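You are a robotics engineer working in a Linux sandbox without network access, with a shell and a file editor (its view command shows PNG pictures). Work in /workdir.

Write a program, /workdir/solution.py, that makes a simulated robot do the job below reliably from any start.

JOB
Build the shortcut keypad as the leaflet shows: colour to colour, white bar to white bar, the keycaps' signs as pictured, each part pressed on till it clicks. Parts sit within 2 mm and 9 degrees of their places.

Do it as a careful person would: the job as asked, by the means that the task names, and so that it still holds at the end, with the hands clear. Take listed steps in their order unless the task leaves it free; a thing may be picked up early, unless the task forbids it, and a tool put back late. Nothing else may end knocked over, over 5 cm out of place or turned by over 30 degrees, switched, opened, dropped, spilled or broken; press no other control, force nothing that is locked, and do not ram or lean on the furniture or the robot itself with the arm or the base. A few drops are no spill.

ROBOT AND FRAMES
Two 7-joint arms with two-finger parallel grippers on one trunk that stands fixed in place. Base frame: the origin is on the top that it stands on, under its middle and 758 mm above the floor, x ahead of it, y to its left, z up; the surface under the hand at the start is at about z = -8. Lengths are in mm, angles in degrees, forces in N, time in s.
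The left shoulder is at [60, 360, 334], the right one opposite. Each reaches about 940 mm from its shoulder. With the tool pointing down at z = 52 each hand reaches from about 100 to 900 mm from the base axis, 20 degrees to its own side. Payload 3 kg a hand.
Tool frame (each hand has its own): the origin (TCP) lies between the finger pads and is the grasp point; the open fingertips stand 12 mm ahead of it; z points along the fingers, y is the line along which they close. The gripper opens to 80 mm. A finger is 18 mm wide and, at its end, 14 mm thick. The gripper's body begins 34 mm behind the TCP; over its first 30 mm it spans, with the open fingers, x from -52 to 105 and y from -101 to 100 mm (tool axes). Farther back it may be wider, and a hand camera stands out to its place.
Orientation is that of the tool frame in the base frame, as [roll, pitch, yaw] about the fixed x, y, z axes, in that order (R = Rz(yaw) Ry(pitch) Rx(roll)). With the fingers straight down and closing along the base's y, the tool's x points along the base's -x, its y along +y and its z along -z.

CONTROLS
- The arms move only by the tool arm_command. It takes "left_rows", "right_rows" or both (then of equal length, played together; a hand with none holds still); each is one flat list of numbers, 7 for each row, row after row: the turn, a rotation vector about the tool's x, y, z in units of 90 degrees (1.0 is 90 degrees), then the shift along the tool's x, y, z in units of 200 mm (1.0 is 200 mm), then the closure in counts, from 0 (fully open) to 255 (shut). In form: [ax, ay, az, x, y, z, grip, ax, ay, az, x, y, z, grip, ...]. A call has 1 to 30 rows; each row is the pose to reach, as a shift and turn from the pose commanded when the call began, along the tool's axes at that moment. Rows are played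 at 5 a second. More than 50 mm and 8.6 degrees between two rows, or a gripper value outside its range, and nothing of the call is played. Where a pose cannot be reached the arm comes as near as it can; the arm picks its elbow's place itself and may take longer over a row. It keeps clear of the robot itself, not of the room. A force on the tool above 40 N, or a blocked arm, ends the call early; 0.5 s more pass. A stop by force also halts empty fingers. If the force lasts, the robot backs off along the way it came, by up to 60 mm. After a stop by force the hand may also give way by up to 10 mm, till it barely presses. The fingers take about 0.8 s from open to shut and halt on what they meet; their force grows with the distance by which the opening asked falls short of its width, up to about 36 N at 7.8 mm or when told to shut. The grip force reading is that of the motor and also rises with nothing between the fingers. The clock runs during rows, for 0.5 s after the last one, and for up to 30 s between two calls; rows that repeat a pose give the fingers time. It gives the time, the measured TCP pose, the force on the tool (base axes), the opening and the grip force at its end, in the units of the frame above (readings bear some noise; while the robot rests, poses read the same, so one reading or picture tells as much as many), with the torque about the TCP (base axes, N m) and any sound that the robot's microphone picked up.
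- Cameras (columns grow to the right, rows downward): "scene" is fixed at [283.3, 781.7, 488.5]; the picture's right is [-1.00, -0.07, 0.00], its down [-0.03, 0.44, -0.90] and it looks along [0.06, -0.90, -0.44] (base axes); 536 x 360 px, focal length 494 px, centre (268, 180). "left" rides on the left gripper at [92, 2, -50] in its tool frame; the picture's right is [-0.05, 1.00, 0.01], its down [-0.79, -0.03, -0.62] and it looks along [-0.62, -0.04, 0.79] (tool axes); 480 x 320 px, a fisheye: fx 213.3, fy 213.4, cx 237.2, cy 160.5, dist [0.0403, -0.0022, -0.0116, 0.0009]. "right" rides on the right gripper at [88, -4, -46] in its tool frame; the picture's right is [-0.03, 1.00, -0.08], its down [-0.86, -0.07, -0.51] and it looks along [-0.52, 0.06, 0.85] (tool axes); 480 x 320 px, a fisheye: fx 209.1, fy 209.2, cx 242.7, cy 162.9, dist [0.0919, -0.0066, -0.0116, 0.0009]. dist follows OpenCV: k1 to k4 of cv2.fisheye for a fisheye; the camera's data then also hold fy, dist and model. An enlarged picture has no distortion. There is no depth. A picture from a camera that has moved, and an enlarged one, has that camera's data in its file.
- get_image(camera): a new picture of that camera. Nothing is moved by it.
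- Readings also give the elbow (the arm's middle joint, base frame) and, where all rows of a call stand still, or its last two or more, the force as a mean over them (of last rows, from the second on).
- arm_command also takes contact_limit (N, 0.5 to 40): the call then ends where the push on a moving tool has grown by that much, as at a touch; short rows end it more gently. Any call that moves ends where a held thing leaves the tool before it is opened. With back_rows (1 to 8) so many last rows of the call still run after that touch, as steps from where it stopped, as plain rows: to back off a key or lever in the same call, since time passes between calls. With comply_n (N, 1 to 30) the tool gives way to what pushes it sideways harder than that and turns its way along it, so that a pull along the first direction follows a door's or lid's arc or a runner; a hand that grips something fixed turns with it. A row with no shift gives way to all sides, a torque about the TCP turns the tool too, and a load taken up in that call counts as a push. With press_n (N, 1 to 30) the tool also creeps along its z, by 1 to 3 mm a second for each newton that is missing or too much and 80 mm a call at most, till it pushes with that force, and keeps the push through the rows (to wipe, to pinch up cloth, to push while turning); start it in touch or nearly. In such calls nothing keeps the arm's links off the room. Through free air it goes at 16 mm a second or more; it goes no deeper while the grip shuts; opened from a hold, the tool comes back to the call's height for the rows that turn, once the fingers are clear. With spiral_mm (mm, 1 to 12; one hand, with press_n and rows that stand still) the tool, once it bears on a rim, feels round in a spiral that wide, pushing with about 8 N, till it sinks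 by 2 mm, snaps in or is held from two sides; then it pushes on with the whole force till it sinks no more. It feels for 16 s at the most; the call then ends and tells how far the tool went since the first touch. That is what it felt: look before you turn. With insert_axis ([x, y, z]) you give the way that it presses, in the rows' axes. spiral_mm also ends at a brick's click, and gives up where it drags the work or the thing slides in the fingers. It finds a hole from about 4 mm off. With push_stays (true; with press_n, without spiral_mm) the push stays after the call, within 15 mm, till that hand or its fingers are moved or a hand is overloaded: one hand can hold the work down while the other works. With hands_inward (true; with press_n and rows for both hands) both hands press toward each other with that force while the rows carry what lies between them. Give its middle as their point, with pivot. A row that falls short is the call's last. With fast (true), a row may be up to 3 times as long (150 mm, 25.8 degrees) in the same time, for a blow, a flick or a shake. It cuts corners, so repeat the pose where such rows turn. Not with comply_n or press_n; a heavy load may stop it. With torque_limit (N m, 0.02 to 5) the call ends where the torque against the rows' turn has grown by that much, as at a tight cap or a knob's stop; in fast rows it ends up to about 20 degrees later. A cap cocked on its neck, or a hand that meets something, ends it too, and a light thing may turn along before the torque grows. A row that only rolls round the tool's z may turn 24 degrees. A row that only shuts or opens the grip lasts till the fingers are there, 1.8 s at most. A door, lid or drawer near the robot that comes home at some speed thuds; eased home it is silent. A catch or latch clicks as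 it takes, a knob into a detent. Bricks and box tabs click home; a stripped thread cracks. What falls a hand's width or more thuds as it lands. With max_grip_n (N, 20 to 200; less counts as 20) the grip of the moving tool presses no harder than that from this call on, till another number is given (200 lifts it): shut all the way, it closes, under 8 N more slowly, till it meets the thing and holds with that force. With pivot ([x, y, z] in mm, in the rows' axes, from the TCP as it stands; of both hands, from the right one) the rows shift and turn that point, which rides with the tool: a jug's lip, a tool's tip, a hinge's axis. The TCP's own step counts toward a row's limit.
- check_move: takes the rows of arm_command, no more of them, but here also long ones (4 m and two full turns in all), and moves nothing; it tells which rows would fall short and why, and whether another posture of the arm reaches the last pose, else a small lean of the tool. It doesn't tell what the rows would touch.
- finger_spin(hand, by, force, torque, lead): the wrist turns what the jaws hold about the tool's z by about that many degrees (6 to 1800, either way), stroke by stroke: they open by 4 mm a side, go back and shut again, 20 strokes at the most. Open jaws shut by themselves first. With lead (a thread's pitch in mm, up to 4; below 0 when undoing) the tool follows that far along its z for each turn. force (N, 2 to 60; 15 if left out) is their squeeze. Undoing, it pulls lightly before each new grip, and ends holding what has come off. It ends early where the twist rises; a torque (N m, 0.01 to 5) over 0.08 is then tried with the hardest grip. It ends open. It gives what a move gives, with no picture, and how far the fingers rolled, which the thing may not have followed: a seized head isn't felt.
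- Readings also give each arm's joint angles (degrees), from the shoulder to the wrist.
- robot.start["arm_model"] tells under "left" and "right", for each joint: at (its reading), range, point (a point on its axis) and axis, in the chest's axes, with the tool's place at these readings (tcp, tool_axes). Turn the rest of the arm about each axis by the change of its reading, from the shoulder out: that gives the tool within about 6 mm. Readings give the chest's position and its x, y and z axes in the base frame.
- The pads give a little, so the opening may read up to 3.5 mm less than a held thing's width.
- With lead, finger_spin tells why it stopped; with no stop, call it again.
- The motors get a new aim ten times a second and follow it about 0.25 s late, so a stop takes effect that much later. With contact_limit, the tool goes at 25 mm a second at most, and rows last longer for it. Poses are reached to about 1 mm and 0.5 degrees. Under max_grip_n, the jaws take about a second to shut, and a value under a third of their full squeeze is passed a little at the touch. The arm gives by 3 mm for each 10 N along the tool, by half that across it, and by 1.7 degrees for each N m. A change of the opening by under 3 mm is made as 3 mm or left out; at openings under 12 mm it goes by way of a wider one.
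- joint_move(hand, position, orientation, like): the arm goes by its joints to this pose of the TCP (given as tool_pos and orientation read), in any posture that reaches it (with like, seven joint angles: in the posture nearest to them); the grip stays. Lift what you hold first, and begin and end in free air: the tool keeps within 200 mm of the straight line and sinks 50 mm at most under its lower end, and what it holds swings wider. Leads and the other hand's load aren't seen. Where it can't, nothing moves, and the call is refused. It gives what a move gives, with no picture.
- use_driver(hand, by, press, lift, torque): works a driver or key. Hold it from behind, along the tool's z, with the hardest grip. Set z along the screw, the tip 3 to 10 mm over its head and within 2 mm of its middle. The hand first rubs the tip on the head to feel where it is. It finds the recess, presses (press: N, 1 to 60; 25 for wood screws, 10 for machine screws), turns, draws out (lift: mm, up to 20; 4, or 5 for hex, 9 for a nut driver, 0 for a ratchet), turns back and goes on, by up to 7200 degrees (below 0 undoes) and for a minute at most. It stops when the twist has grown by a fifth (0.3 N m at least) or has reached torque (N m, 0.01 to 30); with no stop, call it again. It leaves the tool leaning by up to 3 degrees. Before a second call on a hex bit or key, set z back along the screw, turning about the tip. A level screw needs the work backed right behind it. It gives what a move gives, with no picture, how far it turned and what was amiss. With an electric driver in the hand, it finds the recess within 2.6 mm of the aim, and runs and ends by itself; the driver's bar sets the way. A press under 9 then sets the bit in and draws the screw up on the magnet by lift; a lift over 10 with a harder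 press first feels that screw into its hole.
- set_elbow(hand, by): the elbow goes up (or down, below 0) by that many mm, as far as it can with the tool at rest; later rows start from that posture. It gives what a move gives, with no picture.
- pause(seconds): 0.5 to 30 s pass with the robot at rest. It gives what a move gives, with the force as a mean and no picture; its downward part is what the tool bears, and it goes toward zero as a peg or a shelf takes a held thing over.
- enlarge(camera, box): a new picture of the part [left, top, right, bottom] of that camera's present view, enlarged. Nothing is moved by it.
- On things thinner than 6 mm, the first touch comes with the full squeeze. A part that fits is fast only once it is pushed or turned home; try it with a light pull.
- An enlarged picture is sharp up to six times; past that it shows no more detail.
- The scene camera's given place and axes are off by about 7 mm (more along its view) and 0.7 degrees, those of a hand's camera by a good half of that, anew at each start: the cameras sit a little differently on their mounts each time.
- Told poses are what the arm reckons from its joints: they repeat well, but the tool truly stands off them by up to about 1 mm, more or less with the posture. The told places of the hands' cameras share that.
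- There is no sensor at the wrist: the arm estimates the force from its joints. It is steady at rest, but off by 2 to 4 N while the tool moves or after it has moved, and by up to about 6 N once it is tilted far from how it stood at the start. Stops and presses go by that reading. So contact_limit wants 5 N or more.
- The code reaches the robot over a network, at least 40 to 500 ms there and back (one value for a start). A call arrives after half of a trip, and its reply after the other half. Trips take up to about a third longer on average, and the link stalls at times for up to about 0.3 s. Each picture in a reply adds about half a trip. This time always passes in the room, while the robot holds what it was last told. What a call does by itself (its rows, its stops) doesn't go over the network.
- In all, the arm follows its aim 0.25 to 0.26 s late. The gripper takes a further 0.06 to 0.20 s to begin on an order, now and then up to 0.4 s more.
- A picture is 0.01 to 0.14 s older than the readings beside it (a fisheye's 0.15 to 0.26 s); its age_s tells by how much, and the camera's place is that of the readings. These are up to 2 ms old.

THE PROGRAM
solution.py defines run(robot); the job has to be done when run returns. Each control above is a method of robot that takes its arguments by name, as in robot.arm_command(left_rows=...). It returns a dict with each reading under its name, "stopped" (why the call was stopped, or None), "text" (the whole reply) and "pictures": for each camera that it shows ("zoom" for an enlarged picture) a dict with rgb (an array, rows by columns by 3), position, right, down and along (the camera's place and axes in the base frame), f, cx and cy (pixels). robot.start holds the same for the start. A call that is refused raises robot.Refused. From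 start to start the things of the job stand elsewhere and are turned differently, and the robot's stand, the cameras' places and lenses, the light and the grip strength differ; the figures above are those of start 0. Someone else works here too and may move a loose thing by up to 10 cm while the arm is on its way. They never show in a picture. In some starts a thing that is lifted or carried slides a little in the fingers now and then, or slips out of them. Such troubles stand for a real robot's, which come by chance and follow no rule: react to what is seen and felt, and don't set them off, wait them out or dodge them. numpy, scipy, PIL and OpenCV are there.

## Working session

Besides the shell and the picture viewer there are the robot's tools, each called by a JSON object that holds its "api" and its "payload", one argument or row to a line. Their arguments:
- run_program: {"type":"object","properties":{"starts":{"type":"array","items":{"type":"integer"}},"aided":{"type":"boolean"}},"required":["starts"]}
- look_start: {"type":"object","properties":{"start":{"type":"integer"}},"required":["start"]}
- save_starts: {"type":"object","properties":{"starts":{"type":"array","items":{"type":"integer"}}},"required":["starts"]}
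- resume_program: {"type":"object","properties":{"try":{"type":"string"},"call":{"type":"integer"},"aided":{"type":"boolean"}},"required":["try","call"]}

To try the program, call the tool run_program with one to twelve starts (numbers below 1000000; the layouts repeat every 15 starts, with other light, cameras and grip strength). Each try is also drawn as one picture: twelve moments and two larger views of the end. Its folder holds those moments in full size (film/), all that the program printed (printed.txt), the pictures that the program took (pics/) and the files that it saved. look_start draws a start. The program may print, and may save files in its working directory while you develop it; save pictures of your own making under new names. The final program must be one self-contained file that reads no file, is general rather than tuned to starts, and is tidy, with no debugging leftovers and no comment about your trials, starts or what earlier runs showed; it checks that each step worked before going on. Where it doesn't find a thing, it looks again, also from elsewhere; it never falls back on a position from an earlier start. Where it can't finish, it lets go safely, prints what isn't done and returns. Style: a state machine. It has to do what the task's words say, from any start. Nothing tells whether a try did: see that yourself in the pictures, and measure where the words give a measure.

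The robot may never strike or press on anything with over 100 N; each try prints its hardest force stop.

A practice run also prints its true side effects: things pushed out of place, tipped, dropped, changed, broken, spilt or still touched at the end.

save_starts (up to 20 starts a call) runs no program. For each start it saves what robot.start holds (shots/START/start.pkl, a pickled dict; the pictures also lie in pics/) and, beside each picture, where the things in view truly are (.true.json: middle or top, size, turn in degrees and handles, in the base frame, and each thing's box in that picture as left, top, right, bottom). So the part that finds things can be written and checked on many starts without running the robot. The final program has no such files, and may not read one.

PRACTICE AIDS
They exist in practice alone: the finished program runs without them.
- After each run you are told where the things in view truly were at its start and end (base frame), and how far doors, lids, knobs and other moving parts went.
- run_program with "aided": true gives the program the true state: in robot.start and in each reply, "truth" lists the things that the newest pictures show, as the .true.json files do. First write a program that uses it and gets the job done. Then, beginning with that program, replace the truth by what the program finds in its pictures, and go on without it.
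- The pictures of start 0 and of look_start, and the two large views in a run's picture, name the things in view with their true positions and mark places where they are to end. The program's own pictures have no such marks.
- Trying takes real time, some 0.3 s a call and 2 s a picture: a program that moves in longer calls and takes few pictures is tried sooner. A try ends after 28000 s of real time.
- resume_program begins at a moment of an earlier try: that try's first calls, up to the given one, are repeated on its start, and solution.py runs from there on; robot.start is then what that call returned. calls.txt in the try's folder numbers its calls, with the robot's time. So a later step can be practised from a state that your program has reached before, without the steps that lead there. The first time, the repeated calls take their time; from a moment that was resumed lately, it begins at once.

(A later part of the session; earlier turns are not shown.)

```bash
cd /workdir && cat src/h_plan.py
```

```text
# ---------------------------------------------------------------- planning

# Boxes in the tool's frame around the gripper's body, the camera and the wrist.
HAND = np.array([[[-45, -102, -200], [32, 102, -34]], [[20, -22, -200], [120, 22, -38]], [[-60, -85, -400], [85, 85, -110]]])
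SKIRT = oblong(165, 204, -34, 37)
# How near the robot lets the tool come to its mast, by the angle between the mast and the tool's heading.
KEEP_OFF = np.array([[0, 35, 50, 70, 90, 110, 132, 152, 180], [83, 85, 103, 123, 131, 127, 104, 127, 137]])
HEADROOM = 25.0
LEAN, STEEPEST = 12.0, 49.0
ARM_CHANGE, UNSAFE = 6.0, 50.0

# grasp: the tool's pose in the part's frame. A plan ends on the seat, turned by yaw, or else at a resting place.
Plan = namedtuple("Plan", "cost arm part grasp yaw rest")
# A tool pose that has failed: those within the angle of it cost more from then on.
Mishap = namedtuple("Mishap", "arm tool angle cost")


def cheapest(plans):
    return min(plans, key=lambda plan: plan.cost)


def dearer(plan, by):
    return plan._replace(cost=plan.cost + by)


def clearance(tool, boxes, points):
    """The least distance of the points from boxes that ride on the tool; below zero inside."""
    local = apply(inv(tool), points)[:, None]
    beyond = np.maximum(boxes[:, 0] - local, local - boxes[:, 1])
    return (norm(beyond.clip(0), axis=2) + beyond.max(2).clip(max=0)).min(initial=99)


def lowest(tool):
    """The height of the hand's lowest point."""
    return apply(tool, np.vstack([oblong(18, 60, FINGERTIP), SKIRT]))[:, 2].min()


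def strain(radius):
    """What it costs an arm to work at this distance from its shoulder."""
    return (max(290 - radius, 0) / 50) ** 2 + (max(radius - 680, 0) / 40) ** 2


class Planner:
    def __init__(self, bench, arms):
        self.bench, self.arms = bench, arms
        self.mishaps = []
        self.tray = np.zeros((0, 3))

    def width(self, part, grasp):
        return np.ptp(part.shape.corners @ grasp[:3, 1]) * self.bench.size + 2 * part.shape.table[:, 16].max()

    def finger_room(self, part, pose, grasp):
        """The opening for this grasp, and the room that it leaves between the fingers and other things."""
        bench, tool, shut = self.bench, pose @ grasp, self.width(part, grasp) / 2
        near = [other for other in bench.parts if other is not part and other.found and alike(other.pose, pose, 80, 180)]
        points = np.vstack([bench.points(other.pose, other.shape.table[:, :3]) for other in near] + [bench.walls()])
        points = points[points[:, 2] > apply(tool, oblong(18, 18, FINGERTIP))[:, 2].min()]
        for margin in (4.5, 3.2, 2.0):
            half = shut + margin
            fingers = np.array([[[-9, shut, -60], [9, half + 14, 12]], [[-9, -half - 14, -60], [9, -shut, 12]],
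                                [[-12, -half - 32, -60], [12, half + 32, -14]]])
            room = clearance(tool, fingers, points)
            if room > margin - 1:
                break
        return 2 * half, room

    def hand_room(self, tool):
        room = self.bench.room
        return clearance(tool, HAND, room[norm(room - apply(tool, (0, 0, -200)), axis=1) < 310])

    def low_room(self, tool):
        """The room between the hand and the kit, which it only comes near when it leans far or reaches down to the desk."""
        bench = self.bench
        if apply(tool, SKIRT)[:, 2].min() > bench.level + HEADROOM + 2:
            return 99
        points = [bench.points(part.pose, part.shape.corners) for part in bench.parts if part.found]
        return clearance(tool, HAND, np.vstack(points + [bench.walls(), self.tray]))

    def body_room(self, tool):
        """How far the hand is from where the robot stops it, at its mast and at the thicker feet of its arms."""
        posts = np.array([(0, 0)] + [arm.shoulder for arm in self.arms])
        toward = posts - apply(tool, [(0, 0, -50), (0, 0, -150)])[:, None, :2]
        return (norm(toward, axis=2) - (0, 74, 74) - np.interp(abs(wrap(bearing(toward.T).T - yaw_of(tool @ DOWN))), *KEEP_OFF)).min()

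    def reach_cost(self, arm, tool):
        """How awkward this pose of the tool, and the one over it, is for the arm."""
        slack = arm.slack(at_height(tool, self.bench.level + HEADROOM + 19))
        cost = sum((max(25 - margin, 0) / 14) ** 2 + 10 * (margin < 2) for margin in (slack, self.body_room(tool)))
        twist = abs(arm.twist(tool))
        cost += 0.6 * (twist / 150) ** 8 + (max(twist - 155, 0) / 5) ** 2 + max(1.5 * tool[2, 0], -4 * tool[2, 0])
        return cost + sum(m.cost for m in self.mishaps if m.arm is arm and alike(tool, m.tool, 12, m.angle))

    def cost(self, arm, part, pose, grasp):
        """How awkward it is to hold the part at this pose with this grasp."""
        tool = pose @ grasp
        cost = self.reach_cost(arm, tool)
        if cost > UNSAFE:
            return cost
        cost += (max(3 - self.finger_room(part, pose, grasp)[1], 0) / 1.5) ** 3
        room = min(self.hand_room(tool) - max(tilt_of(tool @ DOWN) - LEAN, 0), 4 * self.low_room(tool))
        return cost + (max(30 - room, 0) / 14) ** 3 + UNSAFE * (room < 0)

    def grasps(self, part):
        """Upright and leaning grasps. Pads flat on a keycap's slopes would shoot it out, so upright ones take its corners."""
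        grasps = []
        for heading in range(0, 360, min(part.period, 90)):
            hold = upright((0, 0, part.hold * self.bench.size), heading)
            grasps += [hold @ tool_pose((0, 0, FINGERTIP), turn) for turn in ((-37, 37) if part.kind == "keycap" else (0,))]
            grasps += [hold @ tool_pose((way * part.tip, 0, 0), 0, way * LEAN) @ frame((way * 9, 0, -FINGERTIP)) for way in (1, -1)]
        return grasps

    def feasible(self, part, grasp):
        """Whether the hand can lean as far as the part is tipped, with both fingers off the floor."""
        tool = part.pose @ grasp
        lean = bearing((-tool[2, 2], tool[2, 0]))
        return not part.tipped or (abs(tool[2, 1]) < 0.1 and -LEAN < lean < STEEPEST
                                   and lowest(tool) > self.bench.underside(part, part.pose) + 0.8)

    def rough_grasps(self, part):
        """(cost, grasp) across a fallen part, best square to it, with a corner of the pads round its widest place."""
        bench, grasps = self.bench, []
        underside, middle = bench.underside(part, part.pose), bench.centre(part)
        floor = underside + max(min(bench.floors() - underside, key=abs), 0)
        across = bearing(min(part.pose[:3, :2].T, key=lambda axis: abs(axis[2])))
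        for turn, lean in itertools.product(range(0, 360, 15), (-LEAN, 0, 30, 45)):
            facing = upright(middle, across + turn)
            waist = apply(inv(facing), bench.points(part.pose, part.waist)) * (1, 0, 0)
            tool = facing @ tool_pose(waist, 0, lean) @ frame((4, 0, 3.5 - FINGERTIP))
            grasps.append((abs(wrap(turn, 90)) ** 0.6, inv(part.pose) @ raised(tool, max(floor + 1.2 - lowest(tool), 0))))
        return grasps

    def endings(self, arm, part, grasp):
        """(cost, yaw) of the best way to seat the part with this grasp."""
        seat, endings = self.bench.seat(part), []
        for yaw in range(0, 360, part.period):
            ahead = apply(inv(spun(seat, yaw) @ grasp), self.bench.points(self.bench.case.pose, (0, -20, 0)))
            blind = max(-ahead[0], 0) / 60
            endings.append((self.cost(arm, part, spun(seat, yaw), grasp) + blind ** 2, yaw))
        return min(endings)

    def free_spots(self, part):
        """Places among the parts' first ones that lie far from all others."""
        others = np.array([other.pose[:3, 3] for other in self.bench.parts if other is not part])
        room = np.minimum(cKDTree(others[:, :2]).query(self.tray[:, :2])[0], 50)
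        room -= 0.05 * norm(self.tray - self.tray.mean(0), axis=1)
        spots = []
        for spot in self.tray[np.argsort(-room)]:
            if len(spots) < 5 and all(norm(spot - other) > 30 for other in spots):
                spots.append(spot)
        return spots

    def resting(self, arm, part, grasp, spots):
        """The best way to leave the part at one of the spots, as nearly upright as the hand can lean;
        if it will fall back, turned round for the next try."""
        axis, plans = inv(grasp)[:3, 2], []
        lean = np.clip(bearing((-axis[2], axis[0])), -LEAN, STEEPEST)
        for spot, heading in itertools.product(spots, range(0, 360, 45)):
            rest = self.bench.laid(part, tool_pose(spot, heading, lean) @ inv(grasp), spot)
            rest = raised(rest, max(spot[2] + 1 - lowest(rest @ grasp), 0))
            turn, tilt = abs(arm.twist(rest @ grasp) - arm.twist(part.pose @ grasp)), tilt_of(rest)
            falls_back = part.tipped and (tilt > 38 or part.kind == "display") and tilt > tilt_of(part.pose) - 55
            cost = self.cost(arm, part, rest, grasp) + tilt / 8 + (8 + abs(turn - 150) / 30 if falls_back else turn / 300)
            plans.append(Plan(cost, arm, part, grasp, None, rest))
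        return cheapest(plans)

    def shifting(self, part, working, spots):
        """The best way to take the part, also a fallen one, to one of the spots."""
        grasps = [(0, grasp) for grasp in self.grasps(part) if self.feasible(part, grasp)]
        if part.tipped or self.bench.on_desk(part, part.pose):
            grasps += self.rough_grasps(part)
        picks = [Plan(cost + self.cost(arm, part, part.pose, grasp) + ARM_CHANGE * (arm is not working), arm, part, grasp, None, None)
                 for arm in self.arms for cost, grasp in grasps]
        bound = cheapest(picks).cost + 12
        return cheapest(dearer(self.resting(pick.arm, part, pick.grasp, spots), pick.cost) for pick in picks if pick.cost < bound)

    def lay_out_tray(self):
        """Notes the flat stretch on which the parts stand, but for the display's holder."""
        display, *places = [part.pose[:3, 3] for part in self.bench.parts if part.found or part.kind == "display"]
        z = np.median(places, axis=0)[2]
        places = np.array([place[:2] for place in places if abs(place[2] - z) < 8])
        grid = np.array(list(itertools.product(*(np.arange(a, b, 4.0) for a, b in zip(places.min(0), places.max(0))))))
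        walls = ConvexHull(places).equations
        grid = grid[((grid @ walls[:, :2].T + walls[:, 2]).max(1) < -8) & (norm(grid - display[:2], axis=1) > 60)]
        self.tray = np.c_[grid, np.full(len(grid), z)]

    def plans(self, part, working):
        """Ways to seat the part straight away, and ways to stand it somewhere handier first."""
        options = [(arm, grasp) for arm in self.arms for grasp in self.grasps(part) if self.feasible(part, grasp)]
        picks = [self.cost(arm, part, part.pose, grasp) + ARM_CHANGE * (arm is not working) for arm, grasp in options]
        endings = [self.endings(arm, part, grasp) for arm, grasp in options]
        direct = [Plan(pick + cost, arm, part, grasp, yaw, None)
                  for (arm, grasp), pick, (cost, yaw) in zip(options, picks, endings)]
        if part.tipped:
            return direct, [dearer(self.shifting(part, working, self.free_spots(part)), min(endings)[0] if endings else 0)]
        if cheapest(direct).cost < min(picks) + min(endings)[0] + 3 and min(picks) < 6:
            return direct, []
        relays = [dearer(self.shifting(part, working, self.free_spots(part)), 10)] if self.bench.on_desk(part, part.pose) else []
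        for spot, yaw in itertools.product(self.free_spots(part), range(0, part.period, 30)):
            rest = upright(spot, yaw)
            there = [self.cost(arm, part, rest, grasp) for arm, grasp in options]
            for (arm, grasp), pick, drop in zip(options, picks, there):
                onward = min(again + cost + ARM_CHANGE * (other is not arm)
                             for (other, _), again, (cost, _) in zip(options, there, endings))
                relays.append(Plan(3 + pick + drop + onward, arm, part, grasp, None, rest))
        return direct, relays

    def clearing(self, part, working):
        """Ways to move the part's nearest neighbour away, each with what the part then costs."""
        loose = [other for other in self.bench.parts if other is not part and other.found and not other.seated]
        other = min(loose, key=lambda other: norm(other.pose[:3, 3] - part.pose[:3, 3]), default=None)
        if other is None or not alike(other.pose, part.pose, 45, 180):
            return []
        other.found = False
        onward = min(plan.cost for plans in self.plans(part, working) for plan in plans)
        other.found = True
        spots = [spot for spot in self.free_spots(other) if norm(spot - part.pose[:3, 3]) > 45]
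        return [dearer(self.shifting(other, working, spots[:2]), 4 + onward)] if spots else []

    def best(self, part, working):
        direct, relays = self.plans(part, working)
        return cheapest(direct + relays + (self.clearing(part, working) if relays else []))

    def case_shift(self):
        """How far the case has to slide so that no seat lies too close to an arm's foot."""
        away = min((self.bench.seat(part)[:2, 3] - arm.shoulder for part in self.bench.parts for arm in self.arms), key=norm)
        return np.r_[unit(away) * max(176 - norm(away), 0), 0]

    def case_handle(self, arm):
        """The best way to take hold of the case: by a part that sits, or by a shaft in place of its knob."""
        bench = self.bench
        handles = [part for part in bench.parts if part.round or part.seated and part.kind != "keycap"]
        return cheapest(Plan(self.cost(arm, part, bench.seat(part), grasp), arm, part, grasp, 0, None)
                        for part in handles for grasp in self.grasps(part))

    def route(self, arm, goal, floor):
        """Stations to the goal that keep the tool over the floor height and the hand off what stands about."""
        start = arm.pose
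        enough, routes = min(22, self.hand_room(start), self.hand_room(goal)) - 2, []
        detours = [[]] + [[arm.handy(place)] for place in (self.bench.hub(), start[:3, 3], goal[:3, 3])]
        for extra, detour in itertools.product((0, 60, 140, 300), detours):
            up, over = (at_height(pose, max(pose[2, 3], floor + extra)) for pose in (start, goal))
            between = [frame((*(place - pose[:2, 3]), 0)) @ pose for place in detour for pose in (up, over)]
            stations = [up, up] * bool(up[2, 3] > start[2, 3] + 1) + between + [over, over, goal]
            room = min(self.hand_room(pose) for pose in arm.path(*stations))
            if room >= enough and arm.reaches(*stations):
                return stations
            if min(enough, 0) < room < enough:
                routes.append((room, stations))
        return next((stations for _, stations in sorted(routes, key=lambda r: -r[0]) if arm.reaches(*stations)), None)
```

```bash
cd /workdir && sed -n 1,270p src/i_job.py
```

```text
# ---------------------------------------------------------------- the state machine

PATIENCE = 40
NUDGES = (0, 0, 0.7, -0.7, 0)
ROUNDED = 0.4  # by so much its rounded edges make a held keycap seem farther from the camera
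SLIDES = (0, 0, 35, -35)
TOUCH = 8


class Job:
    """Each state is a method that checks its own work and gives the next state; a Trouble leads to recover."""

    def __init__(self, robot):
        self.robot = robot
        self.arms = [Arm(robot, side) for side in ("left", "right")]
        self.bench = Bench()
        self.planner = Planner(self.bench, self.arms)
        self.plan = self.held = self.gripped = None
        self.attempt = []
        self.mapped = False
        self.rounds = self.looks = self.probes = self.pushes = self.surveys = self.slides = 0

    def run(self):
        state = self.park
        while state:
            try:
                state = state()
            except (Trouble, self.robot.Refused) as trouble:
                print(f"Setback in {state.__name__}: {trouble}")
                self.rounds += 1
                state = None if state == self.finish else self.recover if self.rounds <= PATIENCE else self.finish
        missing = [part.name for part in self.bench.parts if not part.seated]
        print("Not fitted: " + ", ".join(missing) if missing else "The keypad is built.")

    # Helpers

    def route(self, goal):
        """A way to the goal with the fingers, and what they hold, above all the parts."""
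        below = apply(self.held, self.plan.part.shape.corners)[:, 2].max() if self.arm.holding else FINGERTIP
        return self.planner.route(self.arm, goal, 450 if self.arm.pose[2, 3] > 600 else self.bench.level + HEADROOM + below)

    def relax(self, place=None):
        """Eases the arm, on the spot or on the way to a place, as far as the hand has room to sway."""
        hand_room, start = self.planner.hand_room, self.arm.pose
        floor = min(lowest(start) - 4, self.bench.level + HEADROOM + 16 * (place is None))
        enough = min(hand_room(start), 30) - 4
        self.arm.relax(start[:3, 3] if place is None else place, lambda tool: lowest(tool) > floor and hand_room(tool) > enough)

    def move(self, goal):
        stations = self.route(goal)
        if not stations:
            self.loosen(0.6)
            stations = self.route(goal)
        if not stations:
            raise Trouble("no way leads there")
        self.arm.go(*stations)
        self.relax()

    def view_from(self, goals):
        """Travels to the first of these high poses that is free and in reach; tells whether there was one."""
        routes = (self.route(goal) for goal in goals if self.planner.hand_room(goal) > 20 and self.arm.reaches(goal))
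        stations = next(filter(None, routes), None)
        if stations:
            self.arm.go(*stations, slack=45)
            self.relax()
        return bool(stations)

    def loosen(self, bearable=1.3):
        """If the arm is more cramped than that, takes the hand to where it can be eased; by the joints, if rows stall."""
        arm, start = self.arm, self.arm.pose
        places = [np.r_[arm.handy(place), max(start[2, 3], self.bench.level + 95) + higher]
                  for higher in (0, 100, -40) for place in (start[:3, 3], self.bench.hub())]
        if arm.cramp > bearable and not self.view_from(frame(place - start[:3, 3]) @ start for place in places):
            for place in places:
                if arm.cramp > bearable:
                    self.relax(place)

    def use(self, arm):
        """Makes this arm the working one and parks the other."""
        self.arms[arm is self.arms[0]].park()
        self.arm = arm

    def overlook(self, target, distance, heading, tilt):
        """Takes the camera to look at the target from high up, as nearly so as the arm can."""
        choices = itertools.product((0, 25, -25), (0, 50, 100), (0, 12), (0, 60, -80))
        goals = [self.arm.aimed(target + (ahead, 0, 0), distance + farther, heading + turn, tilt + lean)
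                 for turn, ahead, lean, farther in choices]
        for bearable in (1.3, 0):
            self.loosen(bearable)
            if not self.arm.holding:
                self.arm.opening = 80
            if self.view_from(goals):
                return
        raise Trouble("no view from above is in reach")

    def withdraw(self):
        """Takes the hand high over the work, or as near to that as is handy."""
        self.overlook(np.r_[self.arm.handy(self.bench.hub()), self.bench.level], 380, 0, 28)

    def close_up(self, part, margin):
        return self.arm.look(around(self.bench.centre(part), norm(part.extent) / 2 + margin))

    def spot_case(self, tops):
        """Checks the likeliest places for the case in enlarged pictures."""
        bench = self.bench
        for _, guess in sorted((case for top in tops for case in top.cases()), key=lambda case: -case[0])[:5]:
            view = self.arm.look(around(guess[:3, 3], 85))
            pose, agreement = bench.find_case(view, guess, 22, range(-27, 28, 3))
            if agreement > SURE:
                bench.place_case(upright(view.on_level(view.project(pose[:3, 3]), bench.level), yaw_of(pose)))
                return True
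        return False

    def spot_parts(self, wanted, overview):
        """Checks the likeliest places for these parts in enlarged pictures; gives (part, merit, pose)."""
        bench, views, sightings = self.bench, [], []
        top, strays = TopView(overview, bench.level + 12), len(wanted) < 4
        taken = [overview.on_level(overview.project(bench.centre(part)), bench.level + 12)
                 for part in bench.parts if part.found and not part.seated]
        for part in wanted:
            spots = [(score - bench.doubt(part, pose[:3, 3]), pose[:3, 3]) for score, pose in top.parts(part)
                     if all(norm(pose[:3, 3] - other) > 10 for other in taken)]
            for score, spot in sorted(spots, key=lambda spot: -spot[0])[:4 if part.colour and not strays else 8]:
                view = next((v for v in views if v.shows(v.project(around(spot, part.extent[0]))).all()), None)
                if view is None:
                    view = self.arm.look(around(spot + np.clip(top.places.mean((0, 1)) - spot, -35, 35), 80))
                    views.append(view)
                guess = frame((*spot[:2], bench.floors()[0]))
                pose, agreement = bench.find_loose(view, part, guess, part.extent[0] / 2 + 2, strays)
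                merit = agreement + (score - bench.doubt(part, spot)) / 2
                if merit > SURE:
                    sightings.append((part, merit, pose))
                if strays and part.colour and min(merit, agreement) > CLEAR:
                    break
        return sightings

    def track_held(self):
        """Measures how the part sits in the fingers; unless it has slid, the grip's height counts too."""
        bench, part = self.bench, self.plan.part
        view = self.close_up(part, 6)
        pose, agreement = bench.find_held(view, part, self.held)
        if agreement < SURE * (0.7 if alike(pose, view.tool @ self.held, 1.2, 3) else 1):
            raise Trouble(f"the {part.name} is not seen in the fingers")
        sunk = (view.tool @ self.gripped - pose)[2, 3]
        part.pose = bench.levelled(view, part, pose, 0.6 * sunk * (abs(sunk) < 1))
        self.held = inv(view.tool) @ part.pose
        if not alike(self.held, inv(self.plan.grasp), 7, 20) or tilt_of(self.goal() @ DOWN) > 2 * LEAN:
            raise Trouble(f"the {part.name} has slid too far")

    def case_view(self):
        """A picture of the part and of the case's marks near its seat."""
        bench, part = self.bench, self.plan.part
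        marks = bench.case.shape.table[:, :3]
        marks = bench.points(bench.case.pose, marks[norm(marks - part.seat, axis=1) < (85 if part.round else 60)])
        return self.arm.look(np.vstack([marks, around(bench.centre(part), 20)]))

    def goal(self):
        """The tool's pose once the held part is where the plan wants it."""
        plan = self.plan
        return (spun(self.bench.seat(plan.part), plan.yaw) if plan.rest is None else plan.rest) @ inv(self.held)

    def let_go(self):
        part = self.plan.part
        part.pose, self.gripped = self.arm.pose @ self.held, None
        self.arm.ease()
        self.arm.open(self.planner.finger_room(part, part.pose, inv(self.held))[0])
        self.lift()

    def lift(self):
        """Rises clear of the parts, and out of a steep lean, in which the wrist is near its end."""
        pose, z = self.arm.pose, self.bench.level + HEADROOM + FINGERTIP + 8
        if pose[2, 3] < z and tilt_of(pose @ DOWN) > 2 * LEAN:
            pose = tool_pose(pose[:3, 3], yaw_of(pose @ DOWN))
        self.arm.go(at_height(pose, max(pose[2, 3], z)), step=12, slack=10)

    # States

    def park(self):
        for arm in self.arms[::-1]:
            arm.park()
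        return self.choose

    def choose(self):
        """Picks the next thing to do."""
        bench = self.bench
        part = next((part for part in bench.parts if not part.seated), None)
        self.rounds += 1
        if part is None or self.rounds > PATIENCE:
            return self.finish
        if not bench.case.found:
            return self.scout if bench.case.pose is None else self.find_case
        if not self.mapped:
            return self.map_room
        if not self.arm.mount.calibrated:
            return self.calibrate
        if not bench.touched:
            return self.touch
        if self.slides < len(SLIDES) and norm(self.planner.case_shift()) > 8:
            self.plan = self.planner.case_handle(self.arm)
            if self.plan.cost < 10:
                return self.slide_case
        if not part.found:
            return self.survey
        self.plan = self.planner.best(part, self.arm)
        if self.plan.cost > UNSAFE:
            bench.give_up_place(part)
            self.planner.mishaps, self.mapped = [], self.rounds < PATIENCE / 2
            raise Trouble(f"there is no safe way to take the {part.name}")
        return self.approach if self.plan.arm is self.arm else self.change_arm

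    def scout(self):
        """Looks over the whole desk for the case and the cluster of parts, and picks the arm for them."""
        bench = self.bench
        for side, x, y in ((0, 290, 80), (1, 290, -80), (0, 380, 200), (1, 380, -200)):
            self.use(self.arms[side])
            self.arm.go(self.arm.aimed(np.array([x, y, 0]), 540, 0, 32))
            self.arm.relax(self.arm.pose[:3, 3])
            tops = [TopView(self.arm.look(disc(230, bench.level, x, across)), bench.level) for across in (-330, 0, 330)]
            if not self.spot_case(tops):
                continue
            spots = []
            for part in bench.parts[1:7]:
                seen = [spot for top in tops for spot in top.parts(part) if not alike(spot[1], bench.case.pose, 75, 180)]
                spots += sorted(seen, key=lambda spot: -spot[0])[:5]
            cluster = densest(spots, bench.centre(bench.case))
            for part in bench.parts:
                part.pose, part.expected = frame(cluster), cluster
            work = np.vstack([disc(100, 0, *cluster[:2])] + [bench.seat(part)[:3, 3] for part in bench.parts])
            self.use(min(self.arms, key=lambda arm: max(map(strain, arm.radius(work))) - arm.radius(work).min() / 1000))
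            return self.choose
        print("The case was not found.")
        return self.finish

    def map_room(self):
        """Finds the tall things that the hand has to keep off."""
        bench, views = self.bench, []
        target = bench.hub() + (120, -30, 0)
        for offset in ((30, 70, 0), (80, 0, 0), (30, -70, 0), (-10, 10, 0)):
            self.overlook(target + offset, 470, 0, 12)
            views.append(self.arm.look(oblong(440, 620, bench.level, target[0] + 60, target[1])))
        points = stereo_points(views)
        points = points[(points[:, 2] > bench.level + 34) & np.all([arm.radius(points) > 150 for arm in self.arms], 0)]
        points = points[cKDTree(points).query_ball_point(points, 8, return_length=True) >= 4]
        bench.room, self.mapped = np.unique(np.rint(points / 8), axis=0) * 8, True
        return self.choose

    def find_case(self):
        """Looks for the case around its last place."""
        bench = self.bench
        self.surveys += 1
        centre = bench.centre(bench.case)
        self.overlook((centre + bench.hub()) / 2, 400, (0, 35, -35)[self.surveys % 3], 26)
        if not self.spot_case([TopView(self.arm.look(around(centre, 220)), bench.level)]):
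            raise Trouble("the case is not in view")
        return self.carry if self.arm.holding else self.choose

    def calibrate(self):
        """Views the case from all round, which shows how the camera truly sits and how large the kit is."""
        arm, bench, sightings = self.arm, self.bench, []
        easy = bearing(bench.case.pose[:2, 3] - arm.shoulder) + arm.easy_heading
        arm.opening = 80
        for turn, tilt, distance in ((-120, 0, 250), (-70, 0, 150), (-20, 25, 270), (25, 15, 160), (75, 0, 150), (120, 0, 220)):
            if not self.view_from(arm.aimed(bench.case.pose[:3, 3], away, easy + turn, lean)
                                  for away, lean in ((distance, tilt), (150, 0), (250, 0), (330, 15))):
                continue
            view = arm.look(bench.points(bench.case.pose, 1.2 * MARKS))
            pose, agreement = bench.find_case(view, bench.case.pose, 15, (0, -2.5, 2.5))
```

```bash
cd /workdir && sed -n 271,540p src/i_job.py; ./lg.sh 049_start133 88 106 260
```

```text
            if agreement > SURE:
                sightings.append((view, bench.seen(view, pose)))
                bench.place_case(pose)
        bench.case.found = False
        if len(sightings) < 4:
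            raise Trouble("the case was seen from too few sides")
        bench.calibrate(arm.mount, sightings)
        return self.choose

    def touch(self):
        """Feels the height of the case's top, which the pictures don't tell well."""
        arm, bench = self.arm, self.bench
        spots = bench.points(bench.case.pose, [(x, -18, CASE_TOP[0, 2]) for x in (-15, 15, 45)]) + (0, 0, FINGERTIP)
        goal = min((tool_pose(spot, heading) for spot in spots for heading in range(0, 360, 30)),
                   key=lambda tool: self.planner.reach_cost(arm, tool))
        self.attempt = [Mishap(arm, goal, 40, 6)]
        arm.open(0)
        self.move(raised(goal, 10))
        for _ in range(12):
            before = arm.pose[2, 3]
            arm.rise(-2, step=0.4)
            if arm.force[2] > arm.unloaded[2] + 3 and arm.pose[2, 3] > before - 0.7:
                bench.correct_height(arm.mount, arm.pose[2, 3] - goal[2, 3])
                bench.touched = True
                self.lift()
                return self.choose
        bench.case.found = False
        raise Trouble("the case's top was not felt")

    def slide_case(self):
        """Draws the case to where all its seats can be reached; if something is in the way, aslant the next time."""
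        arm, bench, plan = self.arm, self.bench, self.plan
        shift = apply(upright((0, 0, 1), SLIDES[self.slides]), self.planner.case_shift())
        self.slides += 1
        arm.opening = opening = self.planner.finger_room(plan.part, bench.seat(plan.part), plan.grasp)[0]
        self.move(at_height(bench.seat(plan.part) @ plan.grasp, bench.level + HEADROOM + FINGERTIP))
        goal = raised(bench.seat(plan.part) @ plan.grasp, -5 * (not plan.part.seated))
        if arm.rise(goal[2, 3] - arm.pose[2, 3], contact_limit=TOUCH):
            raise Trouble("the way down to the case is blocked")
        arm.open(0)
        start = arm.pose
        arm.play(arm.path(frame(shift) @ start, frame(shift) @ start, step=4), contact_limit=12)
        bench.place_case(frame((*(arm.pose - start)[:2, 3], 0)) @ bench.case.pose)
        bench.case.found = False
        arm.open(opening)
        self.lift()
        return self.choose

    def survey(self):
        """Looks from above for the parts whose places aren't known, from another side each time; at last for all anew."""
        bench, sightings = self.bench, []
        anew = self.surveys >= 6 or not len(self.planner.tray)
        lost = [part for part in bench.parts if not part.seated and (anew or not part.found)]
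        bench.share_out(lost, sightings)
        for _ in range(3):
            wanted = [part for part in lost if not part.found]
            if not wanted or lost[0].found and not anew:
                break
            centre = np.r_[wanted[0].expected[:2], bench.level]
            self.overlook(centre, 380, (0, 35, -35)[self.surveys % 3], 28)
            overview = self.arm.look(disc(170 + 30 * (self.surveys % 4), bench.level, *centre[:2]))
            sightings += self.spot_parts(wanted, overview)
            bench.share_out(lost, sightings)
            self.surveys += 1
        if not len(self.planner.tray):
            if sum(part.found for part in bench.parts) < 10:
                bench.share_out(lost, [])
                raise Trouble("most parts are not in view")
            bench.find_board(overview)
            self.planner.lay_out_tray()
        return self.choose

    def change_arm(self):
        self.withdraw()
        self.use(self.plan.arm)
        self.withdraw()
        return self.choose

    def approach(self):
        """Measures the part from above and again from right over it."""
        arm, bench, part, grasp = self.arm, self.bench, self.plan.part, self.plan.grasp
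        self.held, self.probes, self.pushes = inv(grasp), 0, 0
        looks, self.looks = self.looks + 1, 0
        self.attempt = [Mishap(arm, part.pose @ grasp, 6, 6), Mishap(arm, part.pose @ grasp, 180, 1)]
        arm.opening, planned = self.planner.finger_room(part, part.pose, grasp)[0], part.pose
        for far in (True, False):
            self.loosen(1.3 if far else 3)
            goal = at_height(part.pose @ grasp, bench.level + HEADROOM + FINGERTIP)
            if not far:
                self.move(goal)
            elif not self.view_from(raised(goal, 50) @ frame((-ahead, 0, 0)) for ahead in (50, 25, 0)):
                self.move(goal)
            view = self.close_up(part, 22 if far else 4)
            pose, agreement = bench.find_again(view, part, 18 if far else 3)
            confirmed = alike(pose, planned, 5, 12) and (tilt_of(pose) > TIPPED) == part.tipped
            if agreement < (SURE if confirmed or looks < 3 else CLEAR):
                bench.give_up_place(part)
                raise Trouble(f"the {part.name} is not where it was")
            part.pose, part.expected = pose, pose[:3, 3]
            if not confirmed:
                self.looks = looks
                return self.choose
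        if alike(pose, bench.seat(part), 15, 180):
            bench.track_case(self.case_view(), 10)
        return self.grip if bench.stand_off(view, part, pose) is None else self.check

    def grip(self):
        arm, part, grasp = self.arm, self.plan.part, self.plan.grasp
        goal, opening = part.pose @ grasp, arm.opening
        if not self.route(self.goal()):
            self.attempt = [Mishap(arm, self.goal(), 6, 6), Mishap(arm, goal, 6, 2)]
            raise Trouble(f"the {part.name} can't be carried there with this grasp")
        self.attempt = [Mishap(arm, goal, 6, 3), Mishap(arm, self.goal(), 20, 1.5)]
        arm.centre(goal, 0.6)
        arm.rise(goal[2, 3] - arm.pose[2, 3], contact_limit=TOUCH)
        if arm.pose[2, 3] > goal[2, 3] + 1.5:
            self.attempt = [Mishap(arm, spun(goal, turn), 26, 4) for turn in (0, 180)]
            raise Trouble(f"the way down to the {part.name} is blocked")
        arm.grip(self.planner.width(part, grasp))
        if part.tipped and not arm.holding:
            arm.grip(part.extent.min())
        if not arm.holding:
            arm.open(opening)
            if part.tipped:
                self.bench.give_up_place(part)
            raise Trouble(f"the fingers missed the {part.name}")
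        self.held = self.gripped = inv(arm.pose) @ part.pose
        self.lift()
        return self.carry if self.plan.rest is None else self.set_down

    def carry(self):
        """Takes the part high over its seat and makes sure of it and of the case."""
        arm, part = self.arm, self.plan.part
        self.move(raised(self.goal(), HEADROOM - part.seat[2]))
        if not arm.holding:
            raise Trouble(f"the {part.name} has left the fingers")
        part.pose = arm.pose @ self.held
        self.bench.track_case(self.case_view(), 6)
        self.track_held()
        return self.align

    def align(self):
        """Lines the part up just over its seat; after a miss, a little nearer or farther, which pictures tell least."""
        arm, part = self.arm, self.plan.part
        for _ in range(3):
            goal = raised(self.goal(), part.travel + 1.6)
            arm.go(at_height(goal, max(arm.pose[2, 3], goal[2, 3])), goal, step=10)
            if arm.force[2] > TOUCH - 1.5:
                raise Trouble(f"the {part.name} touches too early")
            part.pose = arm.pose @ self.held
            self.bench.track_case(self.case_view(), 3)
            self.track_held()
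            if alike(raised(self.goal(), part.travel + 1.6), arm.pose, 1.5, 2):
                aim = frame((self.goal() @ self.held - part.pose)[:3, 3]) @ arm.pose
                arm.centre(aim @ frame((NUDGES[self.probes] - ROUNDED * (part.kind == "keycap"), 0, 0)), 0.25)
                return self.insert
        raise Trouble(f"the {part.name} does not stay in line")

    def insert(self):
        """Lowers the part lightly into its seat, giving way to the bevels; the last try feels round for the way in."""
        arm, part = self.arm, self.plan.part
        entered, arm.clicked = self.goal()[2, 3] + part.entry, False
        self.probes += 1
        last = self.probes == len(NUDGES)
        arm.rise(entered - 1.2 - arm.pose[2, 3])
        for _ in range(4):
            if arm.pose[2, 3] > entered:
                arm.rise(-np.clip((arm.unloaded[2] + TOUCH - arm.force[2]) / STIFFNESS, 0, 0.6), arm.give)
        if last and arm.pose[2, 3] > entered:
            arm.feel()
        if arm.clicked or arm.pose[2, 3] <= entered:
            return self.press
        arm.ease()
        arm.rise(2)
        if last or not arm.holding:
            raise Trouble(f"the {part.name} does not go in")
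        return self.align

    def press(self):
        """Presses the part on, with the hardest grip where its shape bears that."""
        arm = self.arm
        if self.plan.part.kind != "keycap":
            arm.opening = 0
        arm.press(24, self.goal()[2, 3] - 1.2)
        self.let_go()
        return self.check

    def check(self):
        """Sees whether the part sits."""
        bench, part = self.bench, self.plan.part
        part.pose, part.expected = bench.seat(part), bench.seat(part)[:3, 3]
        bench.track_case(self.case_view(), 8)
        view = self.close_up(part, 7)
        fits = [bench.settle(view, part, raised(bench.seat(part), height), (2, 2, 2, 0.1, 0.1, 3), (0.7, 0.5, 0.4, 0.4))
                for height in np.arange(0, part.travel, 0.8)]
        pose, agreement = max(fits, key=lambda fit: fit[1])
        height = bench.stand_off(view, part, pose)
        if agreement < (0.9 if self.arm.clicked else 1.2) * SURE or height is None:
            raise Trouble(f"the {part.name} is not seen on its seat")
        part.pose = raised(bench.seat(part), height)
        if height > (0.9 if self.arm.clicked else 0.5 if self.pushes else -9):
            return self.push
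        part.seated, part.pose = True, bench.seat(part)
        self.rounds = self.surveys = 0
        self.planner.mishaps, self.attempt, bench.decoys = [], [], []
        return self.choose

    def push(self):
        """Presses on the part's top with the shut fingers, with the other tip each time."""
        arm, bench, part = self.arm, self.bench, self.plan.part
        self.pushes += 1
        if self.pushes > 3:
            raise Trouble(f"the {part.name} does not click")
        top = bench.points(at_height(bench.seat(part), part.pose[2, 3]), (0, 0, part.shape.table[:, 2].max()))
        tips = apply(arm.pose, [(np.clip(-40 * arm.pose[2, 0], -7.5, 7.5), side * (-1) ** self.pushes, FINGERTIP) for side in (4, -4)])
        goal = min((frame(top - tip) @ arm.pose for tip in tips), key=lambda tool: max(self.planner.reach_cost(arm, tool), 3))
        arm.opening = 0
        arm.go(arm.pose, raised(goal, 8))
        arm.open(0)
        arm.clicked = False
        arm.rise(-10)
        arm.press(35, arm.pose[2, 3] - part.travel)
        self.lift()
        arm.open(30)
        return self.check

    def set_down(self):
        """Leaves the held part at the plan's resting place; if it touches early there and elsewhere, it has slid."""
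        arm, goal = self.arm, self.goal()
        self.probes += 1 + (tilt_of(self.plan.rest) > TIPPED)
        self.attempt = [Mishap(arm, goal, 20, 4)]
        self.move(raised(goal, 16))
        arm.rise(-16.3, contact_limit=TOUCH)
        if arm.pose[2, 3] > goal[2, 3] + 2.4 * self.probes:
            raise Trouble(f"something lies under the {self.plan.part.name}")
        self.let_go()
        return self.choose

    def recover(self):
        """Gets the hand clear and empty."""
        arm, plan = self.arm, self.plan
        if self.bench.case.pose is None:
            return self.park
        self.planner.mishaps, self.attempt = self.planner.mishaps + self.attempt, []
        with suppress(Trouble):
            self.lift()
        if arm.holding:
            if not self.bench.case.found and self.rounds < PATIENCE / 2:
                return self.find_case
            self.plan = self.planner.resting(arm, plan.part, inv(self.held), self.planner.free_spots(plan.part))
            return self.set_down
        if self.gripped is not None:
            plan.part.expected, plan.part.found, self.gripped = arm.pose[:3, 3], False, None
        return self.choose

    def finish(self):
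        """Lets go of anything held and takes the hand well clear."""
        arm = self.arm
        if arm.holding:
            arm.rise(self.bench.level - 20 - arm.pose[2, 3], contact_limit=TOUCH)
            arm.open(arm.gap + 8)
        arm.rise(max(self.bench.level + 110 - arm.pose[2, 3], 0), step=20)
        if self.bench.case.pose is not None:
            self.withdraw()


def run(robot):
    Job(robot).run()
== align call 89 t=126 real=153 left display
 #90 5r [301.8, 167.9, 36.0] Fz -1.0 gap 40.0 
 find v28 case q=0.86 [304.71 128.23 14.36][-0. 0. 4.7] d [-0.05 -0.03 -0.04][-0. 0. -0.] 
 find_held v29 display q=0.86 [302.02 167.67 15.43][0.3 0.1 4.7] d [ 0.05 -0.72 -0.46][-0. -0. -0.] hue 0.00 tilt 0 under 1.0
 #93 3r [301.5, 168.6, 35.7] Fz -1.3 gap 40.0 
 #94 3r [300.8, 168.2, 36.5] Fz -0.7 gap 40.0 
 #95 3r [301.0, 167.7, 36.1] Fz -0.8 gap 40.0 
 CENTRE 0.25 [301.29 167.94 28.33] calls 3 first [ 0.51 -0.04] left [-0.29 -0.24]
== insert call 95 t=134 real=161 left display
 #96 6r [301.3, 167.9, 31.2] Fz -0.9 gap 40.0 
== press call 96 t=136 real=163 left display
 #97 4r [301.5, 167.8, 30.1] Fz -0.9 gap 40.0 
 #98 4r [301.6, 167.8, 29.8] Fz 6.3 gap 40.0 
 #99 4r [301.7, 167.8, 29.6] Fz 13.5 gap 40.0 
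 #100 4r [301.7, 168.0, 29.3] Fz 19.7 gap 40.0 
 #101 3r [301.2, 168.3, 28.7] Fz -0.2 gap 40.0 ['heard: snap', 'stopped in row 3 (left hand): the force on the tool passed its limit at 105 N (the readings are from after the'] 
 #102 2r [301.2, 168.1, 29.2] Fz -2.2 gap 50.0 
 #103 4r [301.0, 168.1, 59.1] Fz -1.4 gap 50.0 
== check call 103 t=146 real=173 left display
 find v30 case q=0.93 [304.59 128.08 14.25][-0. 0. 4.8] d [-0.14 -0.14 -0.16][-0. 0. 0.1] 
 settle v31 display q=0.91 [301.19 167.86 7.65][-0.1 0. 4.8] d [-0.06 -0.29 -0.47][-0.1 0. -0. ] hue 0.00 tilt 0 under -6.8
 settle v31 display q=0.57 [301.29 166.77 7.67][-0. 0. 4.7] d [-0.06 -1.39 -1.24][-0. 0. -0.1] hue 0.00 tilt 0 under -6.7
 settle v31 display q=0.57 [301.29 166.77 7.67][-0. 0. 4.7] d [-0.06 -1.39 -2.04][-0. 0. -0.1] hue 0.00 tilt 0 under -6.7
 settle v31 display q=0.22 [301.6 167.24 9.65][ 0. -0. 4.7] d [ 0.29 -0.95 -0.87][ 0. -0. -0.1] hue 0.00 tilt 0 under -4.8
 settle v31 display q=0.13 [301.26 167.37 11.05][-0. 0. 5.7] d [-0.04 -0.79 -0.26][-0. 0. 0.9] hue 0.00 tilt 0 under -3.4
 settle v31 display q=0.14 [301.27 168.06 11.86][-0. 0. 5.1] d [ 0.04 -0.1 -0.25][-0. 0. 0.3] hue 0.00 tilt 0 under -2.5
 settle v31 display q=0.18 [301.11 168.29 12.82][-0. 0. 3.1] d [-0.11 0.14 -0.1 ][-0. 0. -1.7] hue 0.00 tilt 0 under -1.6
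 settle v31 display q=0.11 [301.23 168.1 13.66][-0. -0. 5.] d [-0. -0.06 -0.06][-0. -0. 0.2] hue 0.00 tilt 0 under -0.7
 STAND display -0.17 [-0.06 -0.29 -0.47][-0.1 0. -0. ]
== approach call 105 t=146 real=176 left yellow switch
 PLAN cost 0.5 left yaw 0 rest None grasp 0/0 twist 123 radius 464 hand 20 fingers [19.43 2.91]
```

```bash
cd /workdir && for r in runs/0[2-4]*; do [ -f $r/log.txt ] && awk -v R=$r '/^== /{st=$2" "$7" "$8" "$9} /passed its limit/{match($0,/limit at [0-9]+ N/); print R, st, substr($0,RSTART,RLENGTH), ($0 ~ /snap/ ? "SNAP":"")}' $r/log.txt; done
```

```text
runs/023_start19 grip left green keycap limit at 103 N 
runs/023_start19 grip left green keycap limit at 103 N 
runs/023_start19 approach left knob  limit at 40 N 
runs/023_start19 approach left knob  limit at 40 N 
runs/029_start31 touch right   limit at 42 N 
runs/029_start33 touch right   limit at 48 N 
runs/029_start33 press right display  limit at 56 N SNAP
runs/031_start55 press left orange switch limit at 40 N SNAP
runs/031_start56 press right yellow switch limit at 66 N SNAP
runs/031_start56 press right orange switch limit at 61 N 
runs/031_start56 press right blue switch limit at 50 N 
runs/038_start76 press left purple switch limit at 40 N 
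runs/040_start17 align left yellow switch limit at 40 N 
runs/040_start17 align left yellow switch limit at 40 N 
runs/040_start17 insert left yellow switch limit at 44 N 
runs/040_start17 insert left yellow switch limit at 46 N 
runs/040_start17 align left yellow switch limit at 40 N 
runs/040_start17 align left yellow switch limit at 40 N 
runs/040_start17 insert left yellow switch limit at 40 N 
runs/040_start17 insert left yellow switch limit at 40 N 
runs/040_start17 insert left yellow switch limit at 40 N 
runs/040_start17 insert left yellow switch limit at 40 N 
runs/040_start17 insert left yellow switch limit at 40 N 
runs/049_start132 press right green switch limit at 40 N 
runs/049_start133 press left display  limit at 105 N SNAP
```

```bash
cd /workdir && cat dev.py | head -150; cat lg.sh br.sh sm.sh; ls runs/049_start133 | head -20; cat runs/049_start133/printed.txt | head -40
```

```text
# ======== development tail
import time as _time, pickle as _pickle, sys as _sys
np.set_printoptions(precision=2,suppress=True,linewidth=200)
_G=dict(n=0,pic=0,call=0,log=[],state='',clock=0,t0=_time.time(),brief=[])
_LOG=open('log.txt','w')
def _p(*a): _LOG.write(' '.join(str(x) for x in a)+'\n'); _LOG.flush()
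_print=print
def print(*a): _p('!!',*a); _print(f"[{_G['call']}]",*a)
def _show(p): return f'{p[:3,3]}{turn_of(p).round(1)}'
def _overlay(view,shape,pose,blockers,tag):
    im=cv2.convertScaleAbs(view.rgb[...,::-1].copy(),alpha=min(2.5,100/view.rgb.mean()))
    o=Outline(view,shape,pose,blockers); o.snap(max(2,.4*o.px_per_mm))
    e=abs(((o.pixels-o.targets)*o.normals).sum(1))
    for u,f,k in zip(o.pixels,o.found,e): cv2.circle(im,(int(u[0]*16),int(u[1]*16)),20 if o.px_per_mm>4 else 10,(0,255,0) if f and k<max(.7,.17*o.px_per_mm) else (255,0,255),-1,cv2.LINE_AA,4)
    cv2.imwrite(f"o{view.id:03d}_{_G['state']}_{tag.replace(' ','_')}.jpg",im)
def _wrap(cls,name):
    def deco(f):
        old=getattr(cls,name)
        def new(self,*a,**k): return f(old,self,*a,**k)
        new.__name__=name; setattr(cls,name,new)
    return deco
@_wrap(View,'__init__')
def _(old,self,picture,*a):
    old(self,picture,*a); _G['pic']+=1; self.id=_G['pic']
    _G.setdefault('views',{})[self.id]=dict(pic={k:v for k,v in picture.items() if k!='rgb'},gap=self.gap,told=self.mount.told,true=self.mount.true)
def _rec(self,view,thing,guess,r,what):
    _p(f'   {what} v{view.id} {thing.name} q={r[1]:.2f}',_show(r[0]),'d',_show(inv(guess)@r[0]),f'hue {self.flaws(view,thing,r[0]):.2f} tilt {tilt_of(r[0]):.0f} under {self.underside(thing,r[0])-self.level:.1f}' if thing in self.parts else '')
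    _G['log'].append(dict(state=_G['state'],view=view.id,name=thing.name,pose=r[0],q=r[1],size=self.size,level=self.level,case=self.case.pose,guess=guess,index=self.parts.index(thing) if thing in self.parts else -1,parts=[(p.pose,p.found,p.seated) for p in self.parts]))
    if _G['state']!='survey': _overlay(view,thing.shape,self.seen(view,r[0]),self.blockers(view,thing),thing.name)
@_wrap(Bench,'find')
def _(old,self,view,thing,guesses,*a,**k):
    _G['in']=_G.get('in',0)+1
    try: r=old(self,view,thing,guesses,*a,**k)
    finally: _G['in']-=1
    if not _G['in']: _rec(self,view,thing,guesses[0],r,'find')
    return r
@_wrap(Bench,'settle')
def _(old,self,view,thing,guess,*a,**k):
    r=old(self,view,thing,guess,*a,**k)
    if not _G.get('in'): _rec(self,view,thing,guess,r,'settle')
    return r
@_wrap(Bench,'stand_off')
def _(old,self,*a):
    r=old(self,*a); _p('   STAND',a[1].name,r and round(r,2),_show(inv(self.seat(a[1]))@a[2])) if _G['state']!='approach' or r is not None else 0; return r
@_wrap(Arm,'centre')
def _(old,self,goal,tol):
    n=_G['call']; e0=(self.pose-goal)[:2,3]; old(self,goal,tol); _p('   CENTRE',tol,goal[:3,3],'calls',_G['call']-n,'first',e0,'left',(self.pose-goal)[:2,3])
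@_wrap(Bench,'correct_height')
def _(old,self,m,e): old(self,m,e); _p('   TOUCH',round(e,2),round(self.level,2))
@_wrap(Bench,'calibrate')
def _(old,self,mount,s):
    old(self,mount,s); _p('   CAL',len(s),_show(inv(mount.told)@mount.true),self.size,self.level)
for _n in('find_held','find_loose'):
    @_wrap(Bench,_n)
    def _(old,self,view,part,x,*a,_n=_n,**k):
        g=view.tool@x if _n=='find_held' else x; _G['in']=_G.get('in',0)+1
        try: r=old(self,view,part,x,*a,**k)
        finally: _G['in']-=1
        _rec(self,view,part,g,r,_n); return r
for _n in 'park choose scout map_room find_case calibrate survey prepare approach grip carry align press check push set_down recover finish touch examine insert change_arm slide_case release'.split():
    if hasattr(Job,_n):
        @_wrap(Job,_n)
        def _(old,self,_n=_n):
            _G['state']=_n; pl=self.plan
            if _n!='choose': _p(f"== {_n} call {_G['call']} t={_G['clock']:.0f} real={_time.time()-_G['t0']:.0f} {self.arm.side} {pl.part.name if pl else ''}")
            if _n=='approach':
                t=pl.part.pose@pl.grasp
                _p(f'   PLAN cost {pl.cost:.1f} {pl.arm.side} yaw {pl.yaw} rest {None if pl.rest is None else _show(pl.rest)} grasp {wrap(yaw_of(pl.grasp@DOWN),90):.0f}/{np.degrees(np.arcsin(pl.grasp[2,0])):.0f} twist {pl.arm.twist(t):.0f} radius {pl.arm.radius(t[:3,3]):.0f} hand {self.planner.hand_room(t):.0f} fingers',np.array(self.planner.finger_room(pl.part,pl.part.pose,pl.grasp)))
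            if _n in('push','set_down','find_case','survey','calibrate','examine'): _G['brief'].append(_n+(':'+pl.part.name if pl and _n in('push','set_down') else ''))
            r=old(self)
            if _n=='map_room': np.save('room.npy',self.bench.room)
            if _n=='survey':
                for p in self.bench.parts: _p('   PART',p.name,p.found,_show(p.pose))
            return r
class _Spy:
    def __init__(s,robot): s._r=robot; s.start=robot.start; s.Refused=robot.Refused
    def __getattr__(s,n):
        def f(**k):
            _G['call']+=1; r=getattr(s._r,n)(**k); _G['clock']=r.get('clock',_G['clock'])
            if n=='arm_command':
                side='left' if 'left_rows' in k else 'right'; o={a:b for a,b in k.items() if 'rows' not in a and a!='insert_axis'}
                extra=[l[:110] for l in r['text'].split('\n') if not l.startswith(('left','right','chest','clock','stops so','head pan'))]
                _p(f"      #{_G['call']} {len(k[side+'_rows'])//7}r",o or '',r[side+'_tool_pos'],'F',r[side+'_wrist_force'],'gap',r[side+'_finger_gap'],extra or '',np.rint(r[side+'_joint angles']).astype(int) if len(k[side+'_rows'])>34 and _G['state'] in('approach','carry','set_down') else '')
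            elif n in('set_elbow','joint_move'): _p(f"      #{_G['call']} {n}",np.rint(r[k['hand']+'_joint angles']).astype(int),r[k['hand']+'_elbow'],r['stopped'] or '')
            elif n=='check_move' and 'short' in r['text']: _p('      check:',r['text'][:200])
            return r
        return f
def run(robot):
    try: Job(_Spy(robot)).run()
    finally:
        _pickle.dump(dict(log=_G['log'],views=_G.get('views')),open('fits.pkl','wb')); _print(_G['brief'],'pics',_G['pic'],'real',round(_time.time()-_G['t0']))
#!/bin/bash
# lg.sh run from to [width] : log lines between call numbers (runs of check lines cut to two)
awk -v a=$2 -v b=$3 '{ if (match($0,/^ +#[0-9]+/)) {s=substr($0,RSTART,RLENGTH); sub(/ +#/,"",s); n=s+0} else if ($1=="==") n=$4+0; if ($1=="check:") k++; else {if (k>2 && n>=a && n<=b) print " ... " k " checks"; k=0}; if (n>=a && n<=b && k<=2) print }' runs/$1*/log.txt | sed -e 's/  */ /g' -e 's/check: .*(row /check (row /' -e 's/ (1 is at the shoulder)//' -e 's/ F \[[^]]*, \([^],]*\)\]/ Fz \1/' | cut -c1-${4:-170}
#!/bin/bash
# brief view of a stretch of a log
./lg.sh $1 $2 $3 400 | grep -E "^==|^!!|PLAN|find_loose|TRUTH|stopped" | grep -vE "== (recover|grip)" | sed -E -e 's/ d \[[^]]*\]\[[^]]*\]//' -e 's/ t=[0-9]+ real=[0-9]+//' -e 's/find_loose //' -e 's/\]\[[^]]*\]/]/' -e "s/([0-9]{2})\.[0-9]+/\1/g" | sed -e ':a;N;$!ba;s/\n TRUTH/ T/g' | cut -c1-${4:-150}
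#!/bin/bash
# one-line-ish summary per run folder
for d in "$@"; do echo "--- $d"; grep -hE "CAL|TOUCH" $d/log.txt | sed -e 's/  */ /g' | cut -c1-70 | tr '\n' ' '; echo
echo -n " cost:"; grep PLAN $d/log.txt | awk '{printf " %s",$3}'; echo
echo -n " stand:"; grep STAND $d/log.txt | sed -e 's/\[.*//' | awk '{printf " %s",$NF}'; echo " | spirals $(grep -c spiral_mm $d/log.txt) snaps $(grep -c 'heard: snap' $d/log.txt) short $(grep -c 'check:' $d/log.txt)"
grep -hE "passed its limit|left the tool|thud" $d/log.txt | sed -e 's/  */ /g' | cut -c1-190 | head -5
done
calls.txt
film
film.png
fits.pkl
log.txt
o004_scout_case.jpg
o009_calibrate_case.jpg
o010_calibrate_case.jpg
o011_calibrate_case.jpg
o012_calibrate_case.jpg
o013_calibrate_case.jpg
o014_calibrate_case.jpg
o024_approach_display.jpg
o025_approach_display.jpg
o026_carry_case.jpg
o027_carry_display.jpg
o028_align_case.jpg
o029_align_display.jpg
o030_check_case.jpg
o031_check_display.jpg
[349] Setback in approach: the red keycap is not where it was
[377] Setback in approach: the red keycap is not where it was
[398] Setback in approach: the red keycap is not where it was
[621] Not fitted: red keycap, purple keycap, orange keycap, blue keycap, knob, knob
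['calibrate', 'survey', 'survey', 'survey', 'survey', 'survey', 'survey', 'survey', 'survey', 'survey', 'survey', 'survey'] pics 271 real 1350
```

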